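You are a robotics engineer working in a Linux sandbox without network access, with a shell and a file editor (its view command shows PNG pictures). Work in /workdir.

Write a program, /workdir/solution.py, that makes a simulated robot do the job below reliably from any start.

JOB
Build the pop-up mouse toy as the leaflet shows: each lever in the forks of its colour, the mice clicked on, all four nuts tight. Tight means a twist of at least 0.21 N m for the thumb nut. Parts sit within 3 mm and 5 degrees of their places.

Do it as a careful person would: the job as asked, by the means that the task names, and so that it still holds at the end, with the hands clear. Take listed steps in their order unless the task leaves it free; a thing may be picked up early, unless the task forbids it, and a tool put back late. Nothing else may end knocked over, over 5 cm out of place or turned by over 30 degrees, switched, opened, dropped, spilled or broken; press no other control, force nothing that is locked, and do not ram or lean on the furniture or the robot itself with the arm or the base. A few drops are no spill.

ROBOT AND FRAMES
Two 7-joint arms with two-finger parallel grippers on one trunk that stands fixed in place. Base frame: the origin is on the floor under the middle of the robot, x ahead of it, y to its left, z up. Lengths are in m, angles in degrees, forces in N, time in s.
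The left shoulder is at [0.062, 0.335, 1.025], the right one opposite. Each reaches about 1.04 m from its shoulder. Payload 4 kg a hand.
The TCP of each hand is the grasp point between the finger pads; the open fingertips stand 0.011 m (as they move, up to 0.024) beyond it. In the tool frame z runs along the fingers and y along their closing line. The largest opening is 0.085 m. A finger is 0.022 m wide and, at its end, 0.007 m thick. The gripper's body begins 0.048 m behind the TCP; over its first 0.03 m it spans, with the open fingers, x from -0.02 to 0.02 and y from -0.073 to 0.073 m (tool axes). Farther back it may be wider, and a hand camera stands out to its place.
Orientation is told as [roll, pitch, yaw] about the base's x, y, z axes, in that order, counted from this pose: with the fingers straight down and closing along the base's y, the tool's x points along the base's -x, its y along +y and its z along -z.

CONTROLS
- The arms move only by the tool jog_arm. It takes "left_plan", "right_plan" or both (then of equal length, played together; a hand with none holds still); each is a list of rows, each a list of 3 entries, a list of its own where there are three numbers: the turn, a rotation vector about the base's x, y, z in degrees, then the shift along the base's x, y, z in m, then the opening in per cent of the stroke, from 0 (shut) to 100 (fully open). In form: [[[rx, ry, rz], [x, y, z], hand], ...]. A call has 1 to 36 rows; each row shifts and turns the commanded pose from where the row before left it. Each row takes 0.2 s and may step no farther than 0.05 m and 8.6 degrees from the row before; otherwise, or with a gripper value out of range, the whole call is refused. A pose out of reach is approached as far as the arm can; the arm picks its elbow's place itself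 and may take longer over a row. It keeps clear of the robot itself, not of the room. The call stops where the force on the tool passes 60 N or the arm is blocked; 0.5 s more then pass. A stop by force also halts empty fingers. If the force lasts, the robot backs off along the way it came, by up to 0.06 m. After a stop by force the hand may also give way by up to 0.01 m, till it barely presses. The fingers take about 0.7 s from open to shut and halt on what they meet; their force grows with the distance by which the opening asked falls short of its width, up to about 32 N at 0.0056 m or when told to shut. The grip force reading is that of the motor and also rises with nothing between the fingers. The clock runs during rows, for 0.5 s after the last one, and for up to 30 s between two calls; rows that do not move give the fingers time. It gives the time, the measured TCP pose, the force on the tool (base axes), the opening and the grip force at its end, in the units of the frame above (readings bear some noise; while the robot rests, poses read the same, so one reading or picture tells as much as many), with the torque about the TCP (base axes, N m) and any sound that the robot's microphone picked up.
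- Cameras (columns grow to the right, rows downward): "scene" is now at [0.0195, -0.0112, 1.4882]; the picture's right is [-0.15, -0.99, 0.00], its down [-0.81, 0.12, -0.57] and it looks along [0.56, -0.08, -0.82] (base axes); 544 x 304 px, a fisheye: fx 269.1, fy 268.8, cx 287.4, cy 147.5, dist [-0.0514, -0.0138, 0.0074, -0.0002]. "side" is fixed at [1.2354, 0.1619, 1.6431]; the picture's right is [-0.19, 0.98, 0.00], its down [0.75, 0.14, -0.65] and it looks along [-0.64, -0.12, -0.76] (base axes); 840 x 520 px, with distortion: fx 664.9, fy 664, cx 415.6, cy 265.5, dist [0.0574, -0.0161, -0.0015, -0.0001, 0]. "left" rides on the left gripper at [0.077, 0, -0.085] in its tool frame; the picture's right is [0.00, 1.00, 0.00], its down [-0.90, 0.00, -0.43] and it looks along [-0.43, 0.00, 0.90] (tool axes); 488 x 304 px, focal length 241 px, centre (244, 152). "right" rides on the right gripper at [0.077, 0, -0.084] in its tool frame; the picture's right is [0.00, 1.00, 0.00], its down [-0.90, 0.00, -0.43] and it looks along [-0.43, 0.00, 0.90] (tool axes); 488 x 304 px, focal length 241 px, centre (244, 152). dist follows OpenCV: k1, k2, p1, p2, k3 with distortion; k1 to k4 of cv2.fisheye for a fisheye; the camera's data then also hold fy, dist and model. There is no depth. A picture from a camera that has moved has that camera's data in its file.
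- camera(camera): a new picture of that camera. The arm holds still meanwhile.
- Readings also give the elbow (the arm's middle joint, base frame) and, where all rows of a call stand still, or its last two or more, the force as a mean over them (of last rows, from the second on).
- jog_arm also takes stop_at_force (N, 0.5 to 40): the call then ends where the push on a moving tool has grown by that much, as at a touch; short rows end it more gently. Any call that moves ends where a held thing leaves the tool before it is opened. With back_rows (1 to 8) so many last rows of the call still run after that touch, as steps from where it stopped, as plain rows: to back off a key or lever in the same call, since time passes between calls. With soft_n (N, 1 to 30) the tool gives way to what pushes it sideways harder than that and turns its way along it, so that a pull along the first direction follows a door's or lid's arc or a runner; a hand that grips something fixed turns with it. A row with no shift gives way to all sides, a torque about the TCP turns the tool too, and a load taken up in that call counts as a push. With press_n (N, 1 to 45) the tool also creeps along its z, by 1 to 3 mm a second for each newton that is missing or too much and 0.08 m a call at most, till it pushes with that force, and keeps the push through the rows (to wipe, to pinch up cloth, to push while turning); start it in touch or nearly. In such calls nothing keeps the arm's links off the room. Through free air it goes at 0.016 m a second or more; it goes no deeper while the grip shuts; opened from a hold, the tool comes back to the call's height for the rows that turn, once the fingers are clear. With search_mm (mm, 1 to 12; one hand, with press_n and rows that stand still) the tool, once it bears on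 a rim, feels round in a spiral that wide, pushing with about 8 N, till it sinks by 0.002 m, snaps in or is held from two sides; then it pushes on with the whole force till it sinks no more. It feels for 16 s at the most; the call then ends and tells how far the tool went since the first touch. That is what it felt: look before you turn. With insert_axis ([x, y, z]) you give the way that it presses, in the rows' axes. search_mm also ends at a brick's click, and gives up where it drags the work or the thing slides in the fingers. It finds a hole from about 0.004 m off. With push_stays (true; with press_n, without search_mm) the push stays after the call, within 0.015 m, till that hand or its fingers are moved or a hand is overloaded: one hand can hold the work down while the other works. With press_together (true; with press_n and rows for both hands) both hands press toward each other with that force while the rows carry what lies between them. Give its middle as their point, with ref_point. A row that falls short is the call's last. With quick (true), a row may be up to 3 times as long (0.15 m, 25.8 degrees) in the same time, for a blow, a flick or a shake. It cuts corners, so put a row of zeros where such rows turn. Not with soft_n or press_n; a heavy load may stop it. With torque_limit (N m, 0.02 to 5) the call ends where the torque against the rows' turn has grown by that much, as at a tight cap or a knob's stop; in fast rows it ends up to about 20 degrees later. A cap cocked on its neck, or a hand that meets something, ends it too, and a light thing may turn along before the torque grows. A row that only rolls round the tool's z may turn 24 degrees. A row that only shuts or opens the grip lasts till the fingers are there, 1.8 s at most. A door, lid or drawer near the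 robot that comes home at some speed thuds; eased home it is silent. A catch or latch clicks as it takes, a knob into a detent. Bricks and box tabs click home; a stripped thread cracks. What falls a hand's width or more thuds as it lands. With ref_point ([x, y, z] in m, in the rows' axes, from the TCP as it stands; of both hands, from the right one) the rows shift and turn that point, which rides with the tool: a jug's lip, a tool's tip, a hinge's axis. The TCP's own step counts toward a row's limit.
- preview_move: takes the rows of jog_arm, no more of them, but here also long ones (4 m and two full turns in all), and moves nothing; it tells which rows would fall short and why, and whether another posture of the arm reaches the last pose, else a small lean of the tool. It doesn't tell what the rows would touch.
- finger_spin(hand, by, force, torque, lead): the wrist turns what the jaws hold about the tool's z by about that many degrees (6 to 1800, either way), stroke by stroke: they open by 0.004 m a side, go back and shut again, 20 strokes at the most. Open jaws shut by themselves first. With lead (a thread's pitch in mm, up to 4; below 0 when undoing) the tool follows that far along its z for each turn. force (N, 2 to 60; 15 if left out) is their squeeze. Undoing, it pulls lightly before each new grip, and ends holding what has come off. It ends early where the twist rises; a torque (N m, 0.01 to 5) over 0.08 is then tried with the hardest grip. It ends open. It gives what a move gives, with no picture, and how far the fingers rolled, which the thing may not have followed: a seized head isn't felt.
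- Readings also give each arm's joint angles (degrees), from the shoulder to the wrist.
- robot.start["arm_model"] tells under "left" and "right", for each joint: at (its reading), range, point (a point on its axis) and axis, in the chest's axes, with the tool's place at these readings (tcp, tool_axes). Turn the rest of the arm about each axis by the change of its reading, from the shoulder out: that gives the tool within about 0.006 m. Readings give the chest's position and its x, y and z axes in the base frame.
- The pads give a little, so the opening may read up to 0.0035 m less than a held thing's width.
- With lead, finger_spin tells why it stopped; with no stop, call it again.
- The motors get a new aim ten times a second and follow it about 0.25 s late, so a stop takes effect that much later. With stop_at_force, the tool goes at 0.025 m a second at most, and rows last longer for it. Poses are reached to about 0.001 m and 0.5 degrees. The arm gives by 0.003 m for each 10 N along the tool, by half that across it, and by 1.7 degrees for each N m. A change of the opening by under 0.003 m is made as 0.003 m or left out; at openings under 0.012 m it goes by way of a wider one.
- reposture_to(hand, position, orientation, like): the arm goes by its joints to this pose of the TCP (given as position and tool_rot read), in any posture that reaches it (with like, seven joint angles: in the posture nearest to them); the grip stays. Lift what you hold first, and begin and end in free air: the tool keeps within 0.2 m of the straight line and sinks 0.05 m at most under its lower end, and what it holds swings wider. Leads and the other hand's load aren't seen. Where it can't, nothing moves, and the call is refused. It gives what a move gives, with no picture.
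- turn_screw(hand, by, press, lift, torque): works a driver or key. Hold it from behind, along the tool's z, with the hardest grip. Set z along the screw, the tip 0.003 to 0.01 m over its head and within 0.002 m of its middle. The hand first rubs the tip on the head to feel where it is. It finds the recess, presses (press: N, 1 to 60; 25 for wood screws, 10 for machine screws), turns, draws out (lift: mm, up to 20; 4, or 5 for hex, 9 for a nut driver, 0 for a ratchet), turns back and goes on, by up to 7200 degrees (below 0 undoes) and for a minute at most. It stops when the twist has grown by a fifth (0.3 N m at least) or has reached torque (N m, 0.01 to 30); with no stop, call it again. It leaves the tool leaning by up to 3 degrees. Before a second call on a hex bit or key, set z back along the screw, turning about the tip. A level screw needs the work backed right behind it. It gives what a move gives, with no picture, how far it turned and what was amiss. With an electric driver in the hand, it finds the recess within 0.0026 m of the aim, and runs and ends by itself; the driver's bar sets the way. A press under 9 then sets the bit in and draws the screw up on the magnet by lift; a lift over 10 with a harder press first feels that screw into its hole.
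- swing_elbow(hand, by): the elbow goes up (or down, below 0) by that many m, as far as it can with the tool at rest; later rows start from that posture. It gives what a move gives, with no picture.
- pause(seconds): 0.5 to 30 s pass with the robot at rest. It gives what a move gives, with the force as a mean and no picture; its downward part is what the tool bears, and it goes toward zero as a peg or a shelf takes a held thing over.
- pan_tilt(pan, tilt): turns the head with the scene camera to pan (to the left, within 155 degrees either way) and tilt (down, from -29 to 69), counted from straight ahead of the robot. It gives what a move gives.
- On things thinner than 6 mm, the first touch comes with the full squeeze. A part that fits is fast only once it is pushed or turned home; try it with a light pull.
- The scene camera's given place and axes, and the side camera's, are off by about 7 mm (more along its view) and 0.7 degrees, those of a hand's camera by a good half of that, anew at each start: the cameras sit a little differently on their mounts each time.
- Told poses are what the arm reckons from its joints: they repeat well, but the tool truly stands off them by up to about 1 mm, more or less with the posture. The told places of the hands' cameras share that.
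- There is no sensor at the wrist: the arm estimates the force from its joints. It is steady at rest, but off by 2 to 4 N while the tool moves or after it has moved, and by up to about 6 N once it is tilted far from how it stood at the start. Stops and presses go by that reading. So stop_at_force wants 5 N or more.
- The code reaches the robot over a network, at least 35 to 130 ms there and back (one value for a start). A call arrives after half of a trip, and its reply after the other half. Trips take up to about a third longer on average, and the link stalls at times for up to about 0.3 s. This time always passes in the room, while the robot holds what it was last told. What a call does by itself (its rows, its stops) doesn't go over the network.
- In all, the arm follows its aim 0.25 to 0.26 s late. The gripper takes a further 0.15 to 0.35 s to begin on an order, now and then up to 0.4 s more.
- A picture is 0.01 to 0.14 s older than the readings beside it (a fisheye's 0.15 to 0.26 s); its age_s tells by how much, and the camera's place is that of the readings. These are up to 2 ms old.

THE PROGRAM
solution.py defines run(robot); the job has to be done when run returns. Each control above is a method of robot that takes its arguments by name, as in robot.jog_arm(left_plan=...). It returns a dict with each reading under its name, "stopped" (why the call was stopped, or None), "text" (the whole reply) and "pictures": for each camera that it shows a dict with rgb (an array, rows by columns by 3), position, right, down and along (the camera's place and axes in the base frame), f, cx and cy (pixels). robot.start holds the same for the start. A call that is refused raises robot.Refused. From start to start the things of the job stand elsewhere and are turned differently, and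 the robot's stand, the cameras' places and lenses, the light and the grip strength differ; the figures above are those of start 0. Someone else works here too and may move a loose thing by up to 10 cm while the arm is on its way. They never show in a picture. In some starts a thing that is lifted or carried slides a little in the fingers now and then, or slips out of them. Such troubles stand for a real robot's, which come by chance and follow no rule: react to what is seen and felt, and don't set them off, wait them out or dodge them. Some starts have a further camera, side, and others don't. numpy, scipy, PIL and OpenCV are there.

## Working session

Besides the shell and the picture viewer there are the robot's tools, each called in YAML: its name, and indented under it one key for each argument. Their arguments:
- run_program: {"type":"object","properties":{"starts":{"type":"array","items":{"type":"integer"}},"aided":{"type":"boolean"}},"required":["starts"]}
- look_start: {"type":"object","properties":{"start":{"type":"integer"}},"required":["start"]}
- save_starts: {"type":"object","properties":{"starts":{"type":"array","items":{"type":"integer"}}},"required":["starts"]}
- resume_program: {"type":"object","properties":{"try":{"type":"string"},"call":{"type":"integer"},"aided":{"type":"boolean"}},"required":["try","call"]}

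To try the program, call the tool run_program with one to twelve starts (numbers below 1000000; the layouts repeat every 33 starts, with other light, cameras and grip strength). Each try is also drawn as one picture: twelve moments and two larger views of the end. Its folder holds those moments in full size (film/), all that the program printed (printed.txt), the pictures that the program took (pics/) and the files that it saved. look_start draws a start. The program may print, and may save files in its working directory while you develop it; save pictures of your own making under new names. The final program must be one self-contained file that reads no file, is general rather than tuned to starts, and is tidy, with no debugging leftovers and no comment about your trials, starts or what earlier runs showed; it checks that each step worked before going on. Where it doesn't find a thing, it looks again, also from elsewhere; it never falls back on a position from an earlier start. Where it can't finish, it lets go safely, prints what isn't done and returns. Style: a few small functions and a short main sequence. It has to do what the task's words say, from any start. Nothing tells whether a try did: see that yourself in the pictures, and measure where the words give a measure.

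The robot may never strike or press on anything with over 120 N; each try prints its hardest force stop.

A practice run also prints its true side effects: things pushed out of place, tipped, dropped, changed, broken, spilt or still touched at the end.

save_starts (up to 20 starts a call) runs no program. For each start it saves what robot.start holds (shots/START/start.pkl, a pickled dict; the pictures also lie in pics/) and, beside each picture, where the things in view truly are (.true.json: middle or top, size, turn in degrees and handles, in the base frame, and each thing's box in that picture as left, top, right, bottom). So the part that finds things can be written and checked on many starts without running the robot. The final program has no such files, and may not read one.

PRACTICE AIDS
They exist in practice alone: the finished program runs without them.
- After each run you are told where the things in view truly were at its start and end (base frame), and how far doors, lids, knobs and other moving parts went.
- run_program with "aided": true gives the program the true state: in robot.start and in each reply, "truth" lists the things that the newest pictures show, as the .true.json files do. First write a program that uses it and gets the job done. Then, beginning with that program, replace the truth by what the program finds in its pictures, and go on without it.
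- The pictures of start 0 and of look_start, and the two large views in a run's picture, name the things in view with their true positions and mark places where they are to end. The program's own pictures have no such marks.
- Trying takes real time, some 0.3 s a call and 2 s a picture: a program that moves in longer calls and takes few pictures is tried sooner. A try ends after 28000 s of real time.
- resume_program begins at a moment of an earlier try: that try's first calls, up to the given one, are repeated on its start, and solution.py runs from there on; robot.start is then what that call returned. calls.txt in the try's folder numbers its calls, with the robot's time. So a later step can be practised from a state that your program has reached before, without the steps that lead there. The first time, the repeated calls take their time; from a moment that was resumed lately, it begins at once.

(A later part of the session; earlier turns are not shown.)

run_program:
  starts: [216,217,218,219,220,221,222,223,224,243,244,248]

```text
start 216: the program ran to its end; ended at 1897 s after 623 calls; force stops 0; side effects: none; picture: runs/035_start216/film.png
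truly, at the start (base frame, m): toy base middle [0.65, -0.09, 0.795], turned -90.0 degrees; red paddle lever middle [0.654, 0.183, 0.78], turned -90.0 degrees; green paddle lever middle [0.482, 0.383, 0.774], turned 5.0 degrees; blue paddle lever middle [0.654, 0.119, 0.78], turned -90.0 degrees; white paddle lever middle [0.654, 0.247, 0.78], turned -90.0 degrees; wooden spacer middle [0.518, -0.16, 0.778], turned -22.0 degrees; wooden spacer middle [0.59, -0.363, 0.783], turned -90.0 degrees; wooden spacer middle [0.59, -0.427, 0.783], turned -90.0 degrees; wooden spacer middle [0.749, -0.236, 0.778], turned 34.0 degrees; cheese board middle [0.685, -0.395, 0.775], turned -90.0 degrees; mouse head middle [0.644, 0.423, 0.76], turned 133.0 degrees; mouse head middle [0.52, 0.247, 0.768], turned -90.0 degrees; mouse head middle [0.43, 0.245, 0.76], turned -161.0 degrees; mouse head middle [0.589, 0.405, 0.76], turned 146.0 degrees; thumb nut middle [0.453, -0.366, 0.76], turned -165.0 degrees; thumb nut middle [0.489, -0.437, 0.762], turned -92.0 degrees
truly, at the end (base frame, m): toy base middle [0.626, -0.089, 0.795], turned -90.0 degrees; red paddle lever middle [0.591, -0.02, 0.795], turned -90.0 degrees; green paddle lever middle [0.592, -0.067, 0.795], turned -90.0 degrees; blue paddle lever middle [0.592, -0.112, 0.795], turned -89.0 degrees; white paddle lever middle [0.592, -0.159, 0.795], turned -90.0 degrees; wooden spacer middle [0.608, 0.015, 0.792], turned 51.0 degrees; wooden spacer middle [0.676, -0.193, 0.792], turned -96.0 degrees; wooden spacer middle [0.607, -0.193, 0.792], turned -114.0 degrees; wooden spacer middle [0.675, 0.015, 0.792], turned 98.0 degrees; cheese board middle [0.642, -0.09, 0.824], turned -90.0 degrees; mouse head middle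 [0.648, -0.159, 0.815], turned -90.0 degrees; mouse head middle [0.647, -0.02, 0.814], turned -90.0 degrees; mouse head middle [0.648, -0.067, 0.814], turned -91.0 degrees; mouse head middle [0.648, -0.111, 0.815], turned -89.0 degrees; thumb nut middle [0.607, 0.015, 0.835], turned -102.0 degrees; thumb nut middle [0.608, -0.193, 0.835], turned -95.0 degrees
Looking over the table again: stopped in row 6 (right hand): the held thing left the tool; the commanded pose is now the measured one.
Looking over the table again: stopped in row 15 (left hand): the held thing left the tool; the commanded pose is now the measured one.
The toy is built.

start 217: the program ran to its end; ended at 1772 s after 544 calls; force stops 0; side effects: none; picture: runs/035_start217/film.png
truly, at the start (base frame, m): toy base middle [0.606, -0.024, 0.795], turned -73.0 degrees; red paddle lever middle [0.604, 0.233, 0.78], turned -90.0 degrees; green paddle lever middle [0.643, 0.441, 0.766], turned 117.0 degrees; blue paddle lever middle [0.604, 0.169, 0.78], turned -90.0 degrees; white paddle lever middle [0.604, 0.297, 0.78], turned -90.0 degrees; wooden spacer middle [0.459, -0.058, 0.778], turned -154.0 degrees; wooden spacer middle [0.54, -0.313, 0.783], turned -90.0 degrees; wooden spacer middle [0.54, -0.377, 0.783], turned -90.0 degrees; wooden spacer middle [0.389, -0.352, 0.778], turned -47.0 degrees; cheese board middle [0.635, -0.345, 0.775], turned -90.0 degrees; mouse head middle [0.472, 0.447, 0.761], turned 4.0 degrees; mouse head middle [0.47, 0.297, 0.768], turned -90.0 degrees; mouse head middle [0.437, 0.013, 0.76], turned -112.0 degrees; mouse head middle [0.387, 0.254, 0.761], turned -44.0 degrees; thumb nut middle [0.493, -0.199, 0.76], turned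 74.0 degrees; thumb nut middle [0.399, -0.143, 0.757], turned 93.0 degrees
truly, at the end (base frame, m): toy base middle [0.619, -0.034, 0.795], turned -68.0 degrees; red paddle lever middle [0.562, 0.017, 0.795], turned -69.0 degrees; green paddle lever middle [0.579, -0.025, 0.795], turned -67.0 degrees; blue paddle lever middle [0.596, -0.068, 0.795], turned -69.0 degrees; white paddle lever middle [0.613, -0.111, 0.795], turned -68.0 degrees; wooden spacer middle [0.626, 0.082, 0.792], turned -115.0 degrees; wooden spacer middle [0.704, -0.111, 0.792], turned -79.0 degrees; wooden spacer middle [0.564, 0.056, 0.792], turned 2.0 degrees; wooden spacer middle [0.641, -0.136, 0.792], turned -16.0 degrees; cheese board middle [0.634, -0.028, 0.824], turned -68.0 degrees; mouse head middle [0.665, -0.09, 0.815], turned -70.0 degrees; mouse head middle [0.631, -0.003, 0.815], turned -68.0 degrees; mouse head middle [0.615, 0.037, 0.816], turned -69.0 degrees; mouse head middle [0.648, -0.047, 0.815], turned -68.0 degrees; thumb nut middle [0.627, 0.082, 0.835], turned 157.0 degrees; thumb nut middle [0.564, 0.056, 0.835], turned -175.0 degrees
Looking over the table again: the base has moved.
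The toy is built.

start 218: the program ran to its end; ended at 1664 s after 502 calls; force stops 0; side effects: none; picture: runs/035_start218/film.png
truly, at the start (base frame, m): toy base middle [0.7, 0.01, 0.795], turned -90.0 degrees; red paddle lever middle [0.704, 0.283, 0.78], turned -90.0 degrees; green paddle lever middle [0.662, 0.453, 0.778], turned -132.0 degrees; blue paddle lever middle [0.704, 0.219, 0.78], turned -90.0 degrees; white paddle lever middle [0.704, 0.347, 0.78], turned -90.0 degrees; wooden spacer middle [0.534, -0.351, 0.783], turned -69.0 degrees; wooden spacer middle [0.64, -0.263, 0.783], turned -90.0 degrees; wooden spacer middle [0.64, -0.327, 0.783], turned -90.0 degrees; wooden spacer middle [0.799, -0.111, 0.778], turned 55.0 degrees; cheese board middle [0.735, -0.295, 0.775], turned -90.0 degrees; mouse head middle [0.597, 0.236, 0.765], turned -48.0 degrees; mouse head middle [0.57, 0.347, 0.768], turned -90.0 degrees; mouse head middle [0.531, 0.316, 0.765], turned -141.0 degrees; mouse head middle [0.823, 0.059, 0.761], turned 133.0 degrees; thumb nut middle [0.506, -0.053, 0.757], turned -23.0 degrees; thumb nut middle [0.504, -0.426, 0.76], turned 85.0 degrees
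truly, at the end (base frame, m): toy base middle [0.652, 0.006, 0.795], turned -92.0 degrees; red paddle lever middle [0.621, 0.076, 0.795], turned -92.0 degrees; green paddle lever middle [0.619, 0.03, 0.795], turned -92.0 degrees; blue paddle lever middle [0.618, -0.016, 0.795], turned -92.0 degrees; white paddle lever middle [0.617, -0.062, 0.795], turned -92.0 degrees; wooden spacer middle [0.631, -0.097, 0.792], turned -50.0 degrees; wooden spacer middle [0.7, -0.1, 0.792], turned -83.0 degrees; wooden spacer middle [0.637, 0.111, 0.792], turned -83.0 degrees; wooden spacer middle [0.705, 0.108, 0.792], turned 99.0 degrees; cheese board middle [0.669, 0.005, 0.824], turned -92.0 degrees; mouse head middle [0.675, 0.028, 0.815], turned -91.0 degrees; mouse head middle [0.673, -0.064, 0.815], turned -91.0 degrees; mouse head middle [0.674, -0.018, 0.815], turned -90.0 degrees; mouse head middle [0.677, 0.074, 0.815], turned -92.0 degrees; thumb nut middle [0.705, 0.109, 0.835], turned -46.0 degrees; thumb nut middle [0.632, -0.098, 0.835], turned 134.0 degrees
The toy is built.

start 219: the program ran to its end; ended at 1578 s after 449 calls; force stops 0; side effects: none; picture: runs/035_start219/film.png
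truly, at the start (base frame, m): toy base middle [0.58, 0.068, 0.795], turned -87.0 degrees; red paddle lever middle [0.604, 0.333, 0.78], turned -90.0 degrees; green paddle lever middle [0.579, 0.547, 0.773], turned -179.0 degrees; blue paddle lever middle [0.604, 0.269, 0.78], turned -90.0 degrees; white paddle lever middle [0.604, 0.397, 0.78], turned -90.0 degrees; wooden spacer middle [0.555, -0.451, 0.778], turned -96.0 degrees; wooden spacer middle [0.54, -0.213, 0.783], turned -90.0 degrees; wooden spacer middle [0.54, -0.277, 0.783], turned -90.0 degrees; wooden spacer middle [0.679, -0.404, 0.778], turned -141.0 degrees; cheese board middle [0.635, -0.245, 0.775], turned -90.0 degrees; mouse head middle [0.489, 0.574, 0.76], turned 105.0 degrees; mouse head middle [0.47, 0.397, 0.768], turned -90.0 degrees; mouse head middle [0.426, 0.108, 0.76], turned 180.0 degrees; mouse head middle [0.7, 0.123, 0.761], turned 108.0 degrees; thumb nut middle [0.457, -0.287, 0.762], turned -47.0 degrees; thumb nut middle [0.399, -0.291, 0.757], turned -171.0 degrees
truly, at the end (base frame, m): toy base middle [0.579, 0.068, 0.795], turned -87.0 degrees; red paddle lever middle [0.541, 0.136, 0.795], turned -88.0 degrees; green paddle lever middle [0.544, 0.09, 0.795], turned -88.0 degrees; blue paddle lever middle [0.546, 0.043, 0.795], turned -88.0 degrees; white paddle lever middle [0.548, -0.002, 0.795], turned -86.0 degrees; wooden spacer middle [0.566, -0.037, 0.792], turned -80.0 degrees; wooden spacer middle [0.624, 0.175, 0.792], turned -95.0 degrees; wooden spacer middle [0.634, -0.033, 0.792], turned 10.0 degrees; wooden spacer middle [0.556, 0.171, 0.792], turned -169.0 degrees; cheese board middle [0.594, 0.068, 0.824], turned -87.0 degrees; mouse head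 middle [0.604, 0.001, 0.815], turned -86.0 degrees; mouse head middle [0.601, 0.046, 0.815], turned -87.0 degrees; mouse head middle [0.6, 0.091, 0.815], turned -88.0 degrees; mouse head middle [0.597, 0.137, 0.814], turned -88.0 degrees; thumb nut middle [0.556, 0.171, 0.835], turned -14.0 degrees; thumb nut middle [0.566, -0.037, 0.835], turned -132.0 degrees
The toy is built.

start 220: the program ran to its end; ended at 1790 s after 573 calls; force stops 0; side effects: none; picture: runs/035_start220/film.png
truly, at the start (base frame, m): toy base middle [0.7, 0.11, 0.795], turned -90.0 degrees; red paddle lever middle [0.704, 0.383, 0.78], turned -90.0 degrees; green paddle lever middle [0.696, 0.539, 0.779], turned 94.0 degrees; blue paddle lever middle [0.615, 0.29, 0.779], turned -62.0 degrees; white paddle lever middle [0.704, 0.447, 0.78], turned -90.0 degrees; wooden spacer middle [0.58, 0.076, 0.778], turned -16.0 degrees; wooden spacer middle [0.64, -0.163, 0.783], turned -90.0 degrees; wooden spacer middle [0.64, -0.227, 0.783], turned -90.0 degrees; wooden spacer middle [0.521, -0.368, 0.778], turned -50.0 degrees; cheese board middle [0.735, -0.195, 0.775], turned -90.0 degrees; mouse head middle [0.522, 0.608, 0.76], turned 103.0 degrees; mouse head middle [0.57, 0.447, 0.768], turned -90.0 degrees; mouse head middle [0.499, 0.213, 0.76], turned 121.0 degrees; mouse head middle [0.586, 0.525, 0.765], turned 1.0 degrees; thumb nut middle [0.482, -0.015, 0.757], turned -10.0 degrees; thumb nut middle [0.815, -0.24, 0.76], turned 154.0 degrees
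truly, at the end (base frame, m): toy base middle [0.621, 0.109, 0.795], turned -91.0 degrees; red paddle lever middle [0.589, 0.179, 0.795], turned -92.0 degrees; green paddle lever middle [0.588, 0.133, 0.795], turned -91.0 degrees; blue paddle lever middle [0.587, 0.087, 0.795], turned -92.0 degrees; white paddle lever middle [0.586, 0.042, 0.795], turned -92.0 degrees; wooden spacer middle [0.674, 0.213, 0.792], turned -6.0 degrees; wooden spacer middle [0.669, 0.004, 0.792], turned -68.0 degrees; wooden spacer middle [0.605, 0.214, 0.792], turned -84.0 degrees; wooden spacer middle [0.601, 0.006, 0.792], turned -52.0 degrees; cheese board middle [0.637, 0.109, 0.824], turned -91.0 degrees; mouse head middle [0.642, 0.04, 0.815], turned -92.0 degrees; mouse head middle [0.645, 0.177, 0.815], turned -92.0 degrees; mouse head middle [0.644, 0.132, 0.815], turned -92.0 degrees; mouse head middle [0.643, 0.085, 0.814], turned -93.0 degrees; thumb nut middle [0.669, 0.004, 0.835], turned -1.0 degrees; thumb nut middle [0.601, 0.006, 0.835], turned -124.0 degrees
Looking over the table again: stopped in row 10 (left hand): the held thing left the tool; the commanded pose is now the measured one.
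The toy is built.

start 221: the program ran to its end; ended at 1967 s after 668 calls; force stops 0; side effects: none; picture: runs/035_start221/film.png
truly, at the start (base frame, m): toy base middle [0.704, -0.019, 0.795], turned -87.0 degrees; red paddle lever middle [0.704, 0.233, 0.78], turned -90.0 degrees; green paddle lever middle [0.652, 0.432, 0.774], turned -148.0 degrees; blue paddle lever middle [0.704, 0.169, 0.78], turned -90.0 degrees; white paddle lever middle [0.704, 0.297, 0.78], turned -90.0 degrees; wooden spacer middle [0.82, -0.179, 0.778], turned 37.0 degrees; wooden spacer middle [0.64, -0.313, 0.783], turned -90.0 degrees; wooden spacer middle [0.64, -0.377, 0.783], turned -90.0 degrees; wooden spacer middle [0.503, -0.297, 0.778], turned -177.0 degrees; cheese board middle [0.735, -0.345, 0.775], turned -90.0 degrees; mouse head middle [0.49, 0.381, 0.76], turned 55.0 degrees; mouse head middle [0.57, 0.297, 0.768], turned -90.0 degrees; mouse head middle [0.562, -0.062, 0.76], turned 26.0 degrees; mouse head middle [0.501, 0.098, 0.761], turned -68.0 degrees; thumb nut middle [0.59, -0.146, 0.757], turned 22.0 degrees; thumb nut middle [0.928, -0.269, 0.757], turned 75.0 degrees
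truly, at the end (base frame, m): toy base middle [0.664, -0.017, 0.795], turned -87.0 degrees; red paddle lever middle [0.626, 0.049, 0.795], turned -87.0 degrees; green paddle lever middle [0.629, 0.005, 0.795], turned -88.0 degrees; blue paddle lever middle [0.631, -0.041, 0.795], turned -87.0 degrees; white paddle lever middle [0.633, -0.088, 0.795], turned -87.0 degrees; wooden spacer middle [0.708, 0.089, 0.792], turned 102.0 degrees; wooden spacer middle [0.718, -0.119, 0.792], turned -80.0 degrees; wooden spacer middle [0.651, -0.122, 0.792], turned -80.0 degrees; wooden spacer middle [0.641, 0.086, 0.792], turned -169.0 degrees; cheese board middle [0.68, -0.017, 0.824], turned -87.0 degrees; mouse head middle [0.689, -0.085, 0.815], turned -88.0 degrees; mouse head middle [0.687, -0.039, 0.815], turned -88.0 degrees; mouse head middle [0.685, 0.007, 0.815], turned -87.0 degrees; mouse head middle [0.682, 0.052, 0.814], turned -87.0 degrees; thumb nut middle [0.719, -0.119, 0.835], turned -26.0 degrees; thumb nut middle [0.651, -0.122, 0.835], turned 48.0 degrees
Looking over the table again: no way to move the mouse.
Looking over the table again: the fingers missed the nut.
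The toy is built.

start 222: the program ran to its end; ended at 2240 s after 800 calls; force stops 0; side effects: none; picture: runs/035_start222/film.png
truly, at the start (base frame, m): toy base middle [0.671, 0.05, 0.795], turned -94.0 degrees; red paddle lever middle [0.704, 0.333, 0.78], turned -90.0 degrees; green paddle lever middle [0.64, 0.533, 0.774], turned -5.0 degrees; blue paddle lever middle [0.615, 0.233, 0.778], turned 111.0 degrees; white paddle lever middle [0.704, 0.397, 0.78], turned -90.0 degrees; wooden spacer middle [0.51, -0.005, 0.778], turned -83.0 degrees; wooden spacer middle [0.634, -0.219, 0.783], turned -89.0 degrees; wooden spacer middle [0.636, -0.283, 0.783], turned -89.0 degrees; wooden spacer middle [0.546, -0.139, 0.783], turned 42.0 degrees; cheese board middle [0.73, -0.249, 0.775], turned -89.0 degrees; mouse head middle [0.567, 0.552, 0.76], turned -123.0 degrees; mouse head middle [0.57, 0.397, 0.768], turned -90.0 degrees; mouse head middle [0.816, 0.3, 0.76], turned 49.0 degrees; mouse head middle [0.49, 0.277, 0.761], turned -127.0 degrees; thumb nut middle [0.51, -0.072, 0.757], turned -144.0 degrees; thumb nut middle [0.493, -0.243, 0.757], turned 59.0 degrees
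truly, at the end (base frame, m): toy base middle [0.655, 0.055, 0.795], turned -95.0 degrees; red paddle lever middle [0.628, 0.126, 0.795], turned -94.0 degrees; green paddle lever middle [0.624, 0.08, 0.795], turned -95.0 degrees; blue paddle lever middle [0.619, 0.034, 0.795], turned -96.0 degrees; white paddle lever middle [0.615, -0.011, 0.795], turned -96.0 degrees; wooden spacer middle [0.715, 0.154, 0.792], turned -73.0 degrees; wooden spacer middle [0.695, -0.053, 0.792], turned 10.0 degrees; wooden spacer middle [0.628, -0.047, 0.792], turned -25.0 degrees; wooden spacer middle [0.647, 0.16, 0.792], turned -43.0 degrees; cheese board middle [0.672, 0.053, 0.824], turned -95.0 degrees; mouse head middle [0.671, -0.017, 0.815], turned -95.0 degrees; mouse head middle [0.675, 0.029, 0.814], turned -96.0 degrees; mouse head middle [0.679, 0.075, 0.815], turned -95.0 degrees; mouse head middle [0.684, 0.122, 0.815], turned -95.0 degrees; thumb nut middle [0.696, -0.054, 0.835], turned -154.0 degrees; thumb nut middle [0.647, 0.16, 0.835], turned -5.0 degrees
Looking over the table again: no way to move the white lever.
Looking over the table again: the fingers missed the white lever.
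Looking over the table again: the fingers missed the mouse.
Looking over the table again: the fingers missed the mouse.
The toy is built.

start 223: the program ran to its end; ended at 1882 s after 614 calls; force stops 0; side effects: none; picture: runs/035_start223/film.png
truly, at the start (base frame, m): toy base middle [0.65, 0.01, 0.795], turned -90.0 degrees; red paddle lever middle [0.644, 0.277, 0.78], turned -96.0 degrees; green paddle lever middle [0.568, 0.457, 0.778], turned -18.0 degrees; blue paddle lever middle [0.637, 0.206, 0.78], turned 81.0 degrees; white paddle lever middle [0.651, 0.341, 0.78], turned -96.0 degrees; wooden spacer middle [0.539, -0.122, 0.778], turned 179.0 degrees; wooden spacer middle [0.59, -0.263, 0.783], turned -90.0 degrees; wooden spacer middle [0.59, -0.327, 0.783], turned -90.0 degrees; wooden spacer middle [0.57, -0.4, 0.783], turned 115.0 degrees; cheese board middle [0.685, -0.295, 0.775], turned -90.0 degrees; mouse head middle [0.492, 0.446, 0.766], turned -34.0 degrees; mouse head middle [0.517, 0.354, 0.768], turned -96.0 degrees; mouse head middle [0.761, 0.102, 0.76], turned 102.0 degrees; mouse head middle [0.482, 0.02, 0.761], turned -126.0 degrees; thumb nut middle [0.481, -0.1, 0.757], turned 55.0 degrees; thumb nut middle [0.436, -0.378, 0.757], turned 121.0 degrees
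truly, at the end (base frame, m): toy base middle [0.638, 0.01, 0.795], turned -98.0 degrees; red paddle lever middle [0.613, 0.082, 0.795], turned -97.0 degrees; green paddle lever middle [0.607, 0.036, 0.795], turned -98.0 degrees; blue paddle lever middle [0.601, -0.009, 0.795], turned -97.0 degrees; white paddle lever middle [0.595, -0.054, 0.795], turned -96.0 degrees; wooden spacer middle [0.701, 0.106, 0.792], turned 177.0 degrees; wooden spacer middle [0.673, -0.1, 0.792], turned -61.0 degrees; wooden spacer middle [0.635, 0.115, 0.792], turned -73.0 degrees; wooden spacer middle [0.606, -0.091, 0.792], turned 90.0 degrees; cheese board middle [0.654, 0.008, 0.824], turned -98.0 degrees; mouse head middle [0.65, -0.059, 0.815], turned -96.0 degrees; mouse head middle [0.656, -0.016, 0.814], turned -97.0 degrees; mouse head middle [0.669, 0.075, 0.814], turned -98.0 degrees; mouse head middle [0.662, 0.029, 0.814], turned -98.0 degrees; thumb nut middle [0.701, 0.106, 0.835], turned 56.0 degrees; thumb nut middle [0.606, -0.091, 0.835], turned -159.0 degrees
Looking over the table again: stopped in row 14 (right hand): the held thing left the tool; the commanded pose is now the measured one.
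Looking over the table again: stopped in row 7 (left hand): the held thing left the tool; the commanded pose is now the measured one.
The toy is built.

start 224: the program ran to its end; ended at 1776 s after 549 calls; force stops 0; side effects: none; picture: runs/035_start224/film.png
truly, at the start (base frame, m): toy base middle [0.655, -0.033, 0.795], turned -86.0 degrees; red paddle lever middle [0.654, 0.233, 0.78], turned -90.0 degrees; green paddle lever middle [0.449, 0.209, 0.768], turned 180.0 degrees; blue paddle lever middle [0.625, 0.141, 0.779], turned 99.0 degrees; white paddle lever middle [0.654, 0.297, 0.78], turned -90.0 degrees; wooden spacer middle [0.785, -0.134, 0.778], turned -22.0 degrees; wooden spacer middle [0.59, -0.313, 0.783], turned -90.0 degrees; wooden spacer middle [0.59, -0.377, 0.783], turned -90.0 degrees; wooden spacer middle [0.554, -0.463, 0.783], turned -165.0 degrees; cheese board middle [0.685, -0.345, 0.775], turned -90.0 degrees; mouse head middle [0.59, 0.449, 0.76], turned 85.0 degrees; mouse head middle [0.52, 0.297, 0.768], turned -90.0 degrees; mouse head middle [0.452, 0.437, 0.761], turned -12.0 degrees; mouse head middle [0.465, 0.06, 0.761], turned 103.0 degrees; thumb nut middle [0.471, -0.108, 0.757], turned 151.0 degrees; thumb nut middle [0.481, -0.247, 0.763], turned 18.0 degrees
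truly, at the end (base frame, m): toy base middle [0.655, -0.03, 0.795], turned -88.0 degrees; red paddle lever middle [0.618, 0.038, 0.795], turned -88.0 degrees; green paddle lever middle [0.62, -0.008, 0.795], turned -88.0 degrees; blue paddle lever middle [0.622, -0.054, 0.795], turned -87.0 degrees; white paddle lever middle [0.624, -0.1, 0.795], turned -88.0 degrees; wooden spacer middle [0.7, 0.076, 0.792], turned 13.0 degrees; wooden spacer middle [0.709, -0.132, 0.792], turned -106.0 degrees; wooden spacer middle [0.632, 0.074, 0.792], turned -81.0 degrees; wooden spacer middle [0.642, -0.135, 0.792], turned -149.0 degrees; cheese board middle [0.671, -0.03, 0.824], turned 92.0 degrees; mouse head middle [0.678, -0.051, 0.814], turned -86.0 degrees; mouse head middle [0.676, -0.006, 0.815], turned -88.0 degrees; mouse head middle [0.68, -0.098, 0.815], turned -87.0 degrees; mouse head middle [0.674, 0.04, 0.815], turned -89.0 degrees; thumb nut middle [0.701, 0.076, 0.835], turned -177.0 degrees; thumb nut middle [0.633, 0.073, 0.835], turned 2.0 degrees
Looking over the table again: stopped in row 12 (left hand): the held thing left the tool; the commanded pose is now the measured one.
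The toy is built.

start 243: the program ran to its end; ended at 1678 s after 479 calls; force stops 0; side effects: none; picture: runs/035_start243/film.png
truly, at the start (base frame, m): toy base middle [0.703, -0.033, 0.795], turned -92.0 degrees; red paddle lever middle [0.704, 0.233, 0.78], turned -90.0 degrees; green paddle lever middle [0.494, 0.343, 0.766], turned -4.0 degrees; blue paddle lever middle [0.704, 0.169, 0.78], turned -90.0 degrees; white paddle lever middle [0.704, 0.297, 0.78], turned -90.0 degrees; wooden spacer middle [0.51, -0.081, 0.778], turned -47.0 degrees; wooden spacer middle [0.642, -0.32, 0.783], turned -90.0 degrees; wooden spacer middle [0.642, -0.384, 0.783], turned -90.0 degrees; wooden spacer middle [0.587, -0.5, 0.778], turned -69.0 degrees; cheese board middle [0.737, -0.353, 0.775], turned -90.0 degrees; mouse head middle [0.603, 0.459, 0.761], turned 138.0 degrees; mouse head middle [0.57, 0.297, 0.768], turned -90.0 degrees; mouse head middle [0.56, -0.033, 0.76], turned 179.0 degrees; mouse head middle [0.503, 0.076, 0.76], turned -130.0 degrees; thumb nut middle [0.552, -0.374, 0.762], turned -21.0 degrees; thumb nut middle [0.633, -0.473, 0.763], turned 20.0 degrees
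truly, at the end (base frame, m): toy base middle [0.648, -0.031, 0.795], turned -91.0 degrees; red paddle lever middle [0.616, 0.038, 0.795], turned -92.0 degrees; green paddle lever middle [0.615, -0.006, 0.795], turned -91.0 degrees; blue paddle lever middle [0.613, -0.052, 0.795], turned -92.0 degrees; white paddle lever middle [0.612, -0.099, 0.795], turned -90.0 degrees; wooden spacer middle [0.7, 0.072, 0.792], turned -30.0 degrees; wooden spacer middle [0.696, -0.136, 0.792], turned -55.0 degrees; wooden spacer middle [0.632, 0.074, 0.792], turned -85.0 degrees; wooden spacer middle [0.627, -0.134, 0.792], turned -85.0 degrees; cheese board middle [0.663, -0.032, 0.824], turned -91.0 degrees; mouse head middle [0.668, -0.098, 0.814], turned -89.0 degrees; mouse head middle [0.669, -0.054, 0.815], turned -91.0 degrees; mouse head middle [0.671, -0.008, 0.815], turned -91.0 degrees; mouse head middle [0.672, 0.037, 0.815], turned -92.0 degrees; thumb nut middle [0.695, -0.136, 0.835], turned -15.0 degrees; thumb nut middle [0.627, -0.135, 0.835], turned -92.0 degrees
The toy is built.

start 244: the program ran to its end; ended at 1667 s after 484 calls; force stops 0; side effects: none; picture: runs/035_start244/film.png
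truly, at the start (base frame, m): toy base middle [0.639, -0.075, 0.795], turned -96.0 degrees; red paddle lever middle [0.654, 0.183, 0.78], turned -90.0 degrees; green paddle lever middle [0.701, 0.372, 0.775], turned -157.0 degrees; blue paddle lever middle [0.654, 0.119, 0.78], turned -90.0 degrees; white paddle lever middle [0.654, 0.247, 0.78], turned -90.0 degrees; wooden spacer middle [0.473, -0.595, 0.778], turned -43.0 degrees; wooden spacer middle [0.59, -0.363, 0.783], turned -90.0 degrees; wooden spacer middle [0.59, -0.427, 0.783], turned -90.0 degrees; wooden spacer middle [0.602, -0.514, 0.783], turned -147.0 degrees; cheese board middle [0.685, -0.395, 0.775], turned -90.0 degrees; mouse head middle [0.605, 0.291, 0.767], turned -153.0 degrees; mouse head middle [0.52, 0.247, 0.768], turned -90.0 degrees; mouse head middle [0.791, 0.058, 0.76], turned 18.0 degrees; mouse head middle [0.463, -0.021, 0.76], turned -171.0 degrees; thumb nut middle [0.478, -0.109, 0.757], turned 125.0 degrees; thumb nut middle [0.71, -0.244, 0.757], turned -177.0 degrees
truly, at the end (base frame, m): toy base middle [0.613, -0.072, 0.795], turned -99.0 degrees; red paddle lever middle [0.59, 0.002, 0.795], turned -98.0 degrees; green paddle lever middle [0.583, -0.045, 0.795], turned -99.0 degrees; blue paddle lever middle [0.576, -0.089, 0.795], turned -99.0 degrees; white paddle lever middle [0.569, -0.135, 0.795], turned -99.0 degrees; wooden spacer middle [0.58, -0.172, 0.792], turned -45.0 degrees; wooden spacer middle [0.679, 0.023, 0.792], turned -47.0 degrees; wooden spacer middle [0.646, -0.183, 0.792], turned -100.0 degrees; wooden spacer middle [0.611, 0.033, 0.792], turned -92.0 degrees; cheese board middle [0.629, -0.074, 0.824], turned 81.0 degrees; mouse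 head middle [0.625, -0.144, 0.815], turned -99.0 degrees; mouse head middle [0.632, -0.098, 0.815], turned -99.0 degrees; mouse head middle [0.646, -0.006, 0.815], turned -99.0 degrees; mouse head middle [0.638, -0.053, 0.815], turned -98.0 degrees; thumb nut middle [0.646, -0.182, 0.835], turned 175.0 degrees; thumb nut middle [0.678, 0.023, 0.835], turned 144.0 degrees
The toy is built.

start 248: the program ran to its end; ended at 1767 s after 556 calls; force stops 0; side effects: none; picture: runs/035_start248/film.png
truly, at the start (base frame, m): toy base middle [0.585, -0.041, 0.795], turned -91.0 degrees; red paddle lever middle [0.604, 0.233, 0.78], turned -90.0 degrees; green paddle lever middle [0.396, 0.275, 0.767], turned 7.0 degrees; blue paddle lever middle [0.604, 0.169, 0.78], turned -90.0 degrees; white paddle lever middle [0.604, 0.297, 0.78], turned -90.0 degrees; wooden spacer middle [0.419, -0.144, 0.778], turned -166.0 degrees; wooden spacer middle [0.54, -0.313, 0.783], turned -90.0 degrees; wooden spacer middle [0.54, -0.377, 0.783], turned -90.0 degrees; wooden spacer middle [0.385, -0.353, 0.778], turned -102.0 degrees; cheese board middle [0.635, -0.345, 0.775], turned -90.0 degrees; mouse head middle [0.617, 0.38, 0.765], turned -173.0 degrees; mouse head middle [0.47, 0.297, 0.768], turned -90.0 degrees; mouse head middle [0.493, 0.422, 0.76], turned -123.0 degrees; mouse head middle [0.442, 0.448, 0.76], turned 162.0 degrees; thumb nut middle [0.532, -0.224, 0.763], turned 61.0 degrees; thumb nut middle [0.716, -0.121, 0.757], turned 65.0 degrees
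truly, at the end (base frame, m): toy base middle [0.58, -0.042, 0.795], turned -91.0 degrees; red paddle lever middle [0.548, 0.027, 0.795], turned -91.0 degrees; green paddle lever middle [0.547, -0.017, 0.795], turned -91.0 degrees; blue paddle lever middle [0.546, -0.065, 0.795], turned -91.0 degrees; white paddle lever middle [0.545, -0.11, 0.795], turned -92.0 degrees; wooden spacer middle [0.633, 0.061, 0.792], turned -151.0 degrees; wooden spacer middle [0.629, -0.146, 0.792], turned -55.0 degrees; wooden spacer middle [0.564, 0.062, 0.792], turned -40.0 degrees; wooden spacer middle [0.56, -0.145, 0.792], turned -129.0 degrees; cheese board middle [0.597, -0.043, 0.824], turned -91.0 degrees; mouse head middle [0.603, -0.018, 0.814], turned -92.0 degrees; mouse head middle [0.604, 0.026, 0.815], turned -91.0 degrees; mouse head middle [0.602, -0.066, 0.815], turned -91.0 degrees; mouse head middle [0.601, -0.111, 0.816], turned -92.0 degrees; thumb nut middle [0.628, -0.147, 0.835], turned 154.0 degrees; thumb nut middle [0.632, 0.061, 0.835], turned 130.0 degrees
Looking over the table again: the arm cannot hold the rear left nut over its seat.
The toy is built.
```

```bash
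cd /workdir && cat dev/build.sh && diff -r src /tmp/src_035 && echo same; wc -l src/*.py; ls runs | tail -5
```

```text
#!/bin/bash
# build.sh [final | RUNDIR CALL] [extra.py]
cd /workdir; cat src/[a-z]_*.py > solution.py
if [ "$1" != final ]; then
  cat dev/hooks.py >> solution.py
  if [ -n "$2" ]; then python -c "
import pickle,base64,sys
rec,sts=pickle.load(open('$1/rec.pkl','rb')); lk={e[1]:e for e in rec if e[0]=='look'}
st=(*sts[$2],None) if $2 in sts else (lk[$2][5],None,(lk[$2][2],lk[$2][3],lk[$2][4],lk[$2][6],lk[$2][7]))
print('RESUME=',base64.b64encode(pickle.dumps(st)))" >> solution.py; else echo 'RESUME=None' >> solution.py; fi
  [ -n "$3" ] && cat $3 >> solution.py
fi
python -m py_compile solution.py && wc -l solution.py
same
  172 src/a_geom.py
  244 src/b_parts.py
  186 src/c_vision.py
  208 src/d_find.py
  197 src/e_arm.py
  305 src/f_bench.py
  488 src/g_job.py
 1800 total
035_start223
035_start224
035_start243
035_start244
035_start248
```

```bash
cd /workdir && cat runs/035_start222/printed.txt | head -60; echo ------; cat runs/035_start248/printed.txt | head -40; echo -----; cat runs/035_start221/printed.txt | head -40; ls runs/035_start222; cat dev/hooks.py
```

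```text
Looking over the table again: no way to move the white lever.
Looking over the table again: the fingers missed the white lever.
Looking over the table again: the fingers missed the mouse.
Looking over the table again: the fingers missed the mouse.
The toy is built.
------
Looking over the table again: the arm cannot hold the rear left nut over its seat.
The toy is built.
-----
Looking over the table again: no way to move the mouse.
Looking over the table again: the fingers missed the nut.
The toy is built.
calls.txt
film
film.png
log.txt
pics
printed.txt
rec.pkl
solution.py


# ======================= development hooks (not in the final program)
import pickle, base64, time, traceback, sys
import ctypes, glob, os
for _l in glob.glob(os.path.dirname(np.__file__) + '/../numpy.libs/*openblas*'): ctypes.CDLL(_l).scipy_openblas_set_num_threads64_(1)
cv2.setNumThreads(1)
_LOG = open('log.txt', 'w'); _REC = []; _N = dict(call=0, pic=0, t=0.0, truth=None); _STATES = {}
_KINDS = {k.name: k for k in [BASE, *LEVERS, MOUSE, SPACER, BOARD, NUT, RACK, TRAY, LEAFLET]}
_SEATS = {s.name: s for st in STEPS for s in st}
def _log(*a): print(*a, file=_LOG, flush=True)
def _f(v, n=1): return '[' + ' '.join(f'{x:.{n}f}' for x in v) + ']'
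def _six(T): return _f(np.r_[T[:3, 3] * 1000, Rotation.from_matrix(T[:3, :3]).as_euler('xyz', degrees=True)])
class _Proxy:
    def __init__(s, r): s.r = r; s.start = r.start; s.Refused = r.Refused
    def __getattr__(s, name):
        def f(**o):
            _N['call'] += 1
            try: r = getattr(s.r, name)(**o)
            except s.r.Refused as e: _log(f"  #{_N['call']} {name} REFUSED {e}"); raise
            _N['t'] = r.get('t', _N['t'])
            if name == 'camera':
                _N['pic'] += 1; _N['truth'] = r.get('truth'); _REC.append(('pic', _N['call'], {k: v for k, v in r['pictures'][o['camera']].items() if k != 'rgb'}, r.get('truth')))
                return r
            side = o.get('hand') or ('left' if 'left_plan' in o else 'right'); plan = o.get(side + '_plan')
            op = {k: v for k, v in o.items() if not k.endswith('_plan') and k not in ('hand', 'position', 'orientation', 'like')}
            txt = ' | '.join(l for l in r['text'].split('\n') if l.strip() and not l.startswith(('left_', 'right_', 't:', 'chest', 'head', 'truth', 'stopped in', 'left joints', 'right joints')))[:400]
            _log(f"  #{_N['call']} t{_N['t']:.0f} {name[:6]} {side[0]} {len(plan) if plan else ''} {op or ''} p{_f(np.array(r[side+'_position'])*1000)} r{_f(r[side+'_tool_rot'])} F{_f(r[side+'_wrist_force'])} M{_f(r[side+'_moment'],2)} g{r[side+'_finger_gap']*1000:.1f} q{_f(r[side+'_joint angles'],0)} {('STOP ' + str(r['stopped']).replace(': the force on the tool changed by as much as was asked', ' touch').replace('stopped in ', '').split('; the commanded')[0]) if r['stopped'] else ''} {txt}")
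            return r
        return f
def _snap(b):
    return dict(things=[(t.kind.name, t.pose.copy(), next((s.name for s, p in b.seated.items() if p is t), None)) for t in b.things],
                arms=[(a.fix, a.gains, a.aim.copy(), a.opening, a.reading if False else None) for a in b.arms], slide=b.slide.copy(), call=_N['call'])
def _restore(b, st, clutter=None):
    b.leaflet, b.trays, b.loose, b.seated = [], [], [], {}
    for n, T, seat in st['things']:
        t = Thing(_KINDS[n], T)
        if t.kind is LEAFLET: b.leaflet.append(t)
        elif t.kind in (RACK, TRAY): b.trays.append(t)
        elif t.kind is BASE: b.base = t
        elif seat: b.seated[_SEATS[seat]] = t; t.fast = t.kind in (MOUSE, NUT)
        else: b.loose.append(t)
    for a, (fix, gains, aim, opening, _) in zip(b.arms, st['arms']): a.fix, a.gains, a.aim, a.opening = fix, gains, aim, opening
    b.slide = st['slide']; b.clutter = cKDTree(np.zeros((1, 3)) if clutter is None or not len(clutter) else clutter)
def _vs(thing):
    n = {'base': 'toy base', 'mouse': 'mouse head', 'spacer': 'wooden spacer', 'board': 'cheese board', 'nut': 'thumb nut'}.get(thing.kind.name, thing.kind.name.replace('lever', 'paddle lever'))
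    c = [t for t in _N['truth'] or [] if t['name'] == n]
    if not c: return ''
    t = min(c, key=lambda t: norm(np.array(t['centre']) - thing.middle))
    return f"err{_f((thing.middle - t['centre']) * 1000)} yaw{wrap(heading(thing.pose[:3, 0]) - 90 - t['yaw']):.1f} tilt {angle(thing.pose[:3, 2], UP):.1f}/{t['tilt']}"
_B = [None]
def _wrap(name, before=None, after=None, owner=None):
    f = getattr(owner, name) if owner else globals()[name]
    def g(*a, **k):
        x = before(*a, **k) if before else None; t0 = time.process_time()
        try: r = f(*a, **k)
        except Mishap as e: _log(f'!! {name}: {type(e).__name__} {e}'); raise
        if after: after(r, x, time.process_time() - t0, *a, **k)
        return r
    setattr(owner, name, g) if owner else globals().__setitem__(name, g)
def _d(A, B): return f"d{_f((B - A)[:3, 3] * 1000)}{_f(turn_between(A, B))}"
_wrap('__init__', after=lambda r, x, dt, b, robot: _B.__setitem__(0, b), owner=Bench)
_wrap('look', after=lambda v, x, dt, a: _REC.append(('look', _N['call'], a.side, a.tool, a.gap, _snap(_B[0]), a.held and _B[0].things.index(a.held), a.hold)), owner=Arm)
_wrap('view', after=lambda v, x, dt, a, p, tool: _REC.append(('view', _N['call'], a.side, tool, a.gap, v.frame, a.gains, list(p['position']))), owner=Arm)
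_wrap('survey', before=lambda b: _log('== survey'), after=lambda r, x, dt, b: _log(f'survey {dt:.0f}s', '; '.join(f'{t.kind.name} {t.score:.2f} {_six(t.pose)}' for t in b.things)), owner=Bench)
_wrap('plan', after=lambda m, x, dt, b, part, *a, **k: _log(f"plan {dt:.1f}s {part.kind.name} {m.arm.side} w{m.width} pick {_six(m.pick)} lean {angle(m.pick[:3,2],-UP):.0f} put {_six(m.put)} lean {angle(m.put[:3,2],-UP):.0f} final {m.final}"), owner=Bench)
_wrap('settle', after=lambda r, x, dt, kind, g, views, *a, **k: len(views) == 1 and _log(f'    settle {kind.name} {r.score:.2f} {dt:.1f}s'))
_wrap('see_base', before=lambda b, v: b.base.pose, after=lambda r, x, dt, b, v: _log(f'see_base {_six(b.base.pose)} {_d(x, b.base.pose)} {_vs(b.base)}'))
_wrap('see_part', before=lambda b, p, v: p.pose, after=lambda r, x, dt, b, p, v: _log(f'see_part {p.kind.name} {_six(p.pose)} {_d(x, p.pose)} {_vs(p)}'))
_wrap('see_around', before=lambda b, p, v: [(t, t.pose) for t in b.things], after=lambda r, x, dt, b, p, v: _log(f'see_around {dt:.1f}s', *[f'{t.kind.name} {_d(T, t.pose)}' for t, T in x if T is not t.pose]))
_wrap('see_held', before=lambda a, v: a.held.pose, after=lambda r, x, dt, a, v: _log(f'see_held {_six(a.held.pose)} {_d(x, a.held.pose)} score {likeness(a.held.shape, a.held.pose, [v])[0]:.2f} {_vs(a.held)}'))
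_wrap('see_stud', before=lambda b, *a: b.base.pose, after=lambda r, x, dt, b, *a: _log(f'see_stud {_d(x, b.base.pose)}'))
_wrap('misfit', after=lambda r, x, dt, b, p, s: sys._getframe(2).f_code.co_name == 'inspect' and _log(f'misfit {s.name} {_six(inv(b.base.pose @ s.pose) @ p.pose)} across {r[0]*1000:.1f} up {r[1]*1000:.1f} turn {r[2]:.1f} fast {p.fast} {_vs(p)}'))
_wrap('inspect', after=lambda r, x, dt, b, a, p, s: _log(f'inspect {s.name} {r}'))
_wrap('see_mounted', after=lambda r, x, dt, b, p, s, v: _log(f'see_mounted {s.name} {_six(inv(b.base.pose @ s.pose) @ p.pose)} {_vs(p)}'))
_wrap('over', after=lambda r, x, dt, a, T: _N.get('over') != _N['call'] and (_N.__setitem__('over', _N['call']), sys._getframe(2).f_code.co_name != 'press' and _log(f'over {a.held and a.held.kind.name} {_f((a.tool - T)[:3, 3] * 1000)}')), owner=Arm)
_wrap('seek', before=lambda b, t: _log(f'- seek {t.kind.name} {t.score:.2f} {_six(t.pose)}') or len(b.loose), after=lambda r, x, dt, b, t: _log('seek', [f'{p.kind.name} {p.score:.2f} {_six(p.pose)}' for p in b.loose[x:]]))
def _mark(b, name):
    _STATES[_N['call']] = (_snap(b), b.clutter.data); _log(f"== {name} (state at call {_N['call']}, t{_N['t']:.0f})")
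_wrap('build', before=lambda b, s, *a: _mark(b, s.name))
_wrap('make_room', before=lambda b: _mark(b, 'make_room'))
for _n in ('clear_hands', 'approach', 'nudge', 'grip', 'set_down', 'line_up', 'let_go', 'draw_base', 'lower', 'slide_home', 'click_home', 'screw_home'): _wrap(_n, before=lambda *a, _n=_n, **k: _log('-', _n))
_run = run
def run(robot):
    try:
        if RESUME:
            st, cl, lk = pickle.loads(base64.b64decode(RESUME)); _N['call'] = st['call']
            b = Bench(_Proxy(robot)); _restore(b, st, cl)
            rd = robot.pause(seconds=0.5); _N['call'] += 1
            for a in b.arms:
                a.reading = rd
                if lk and a.side == lk[0] and lk[3] is not None: a.held, a.hold, a.width, a.origin = b.things[lk[3]], lk[4], round(lk[2]), None
            resume(b)
        else: _run(_Proxy(robot))
    except BaseException: _log(traceback.format_exc()); print(traceback.format_exc()[-200:])
    finally: pickle.dump((_REC, _STATES), open('rec.pkl', 'wb')); _log(f"END t{_N['t']:.0f} calls {_N['call']} pics {_N['pic']} cpu {time.process_time():.0f}")
def resume(bench):
    global Bench
    cls = Bench; Bench = lambda robot: bench
    ch, sv = clear_hands, cls.survey
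    def once(b): globals()['clear_hands'] = ch
    def once2():
        del bench.survey
        return bench.survey() if os.environ.get("X") or globals().get("RESURVEY") else []
    globals()['clear_hands'] = once; bench.survey = once2
    _run(bench.arms[0].robot)
```

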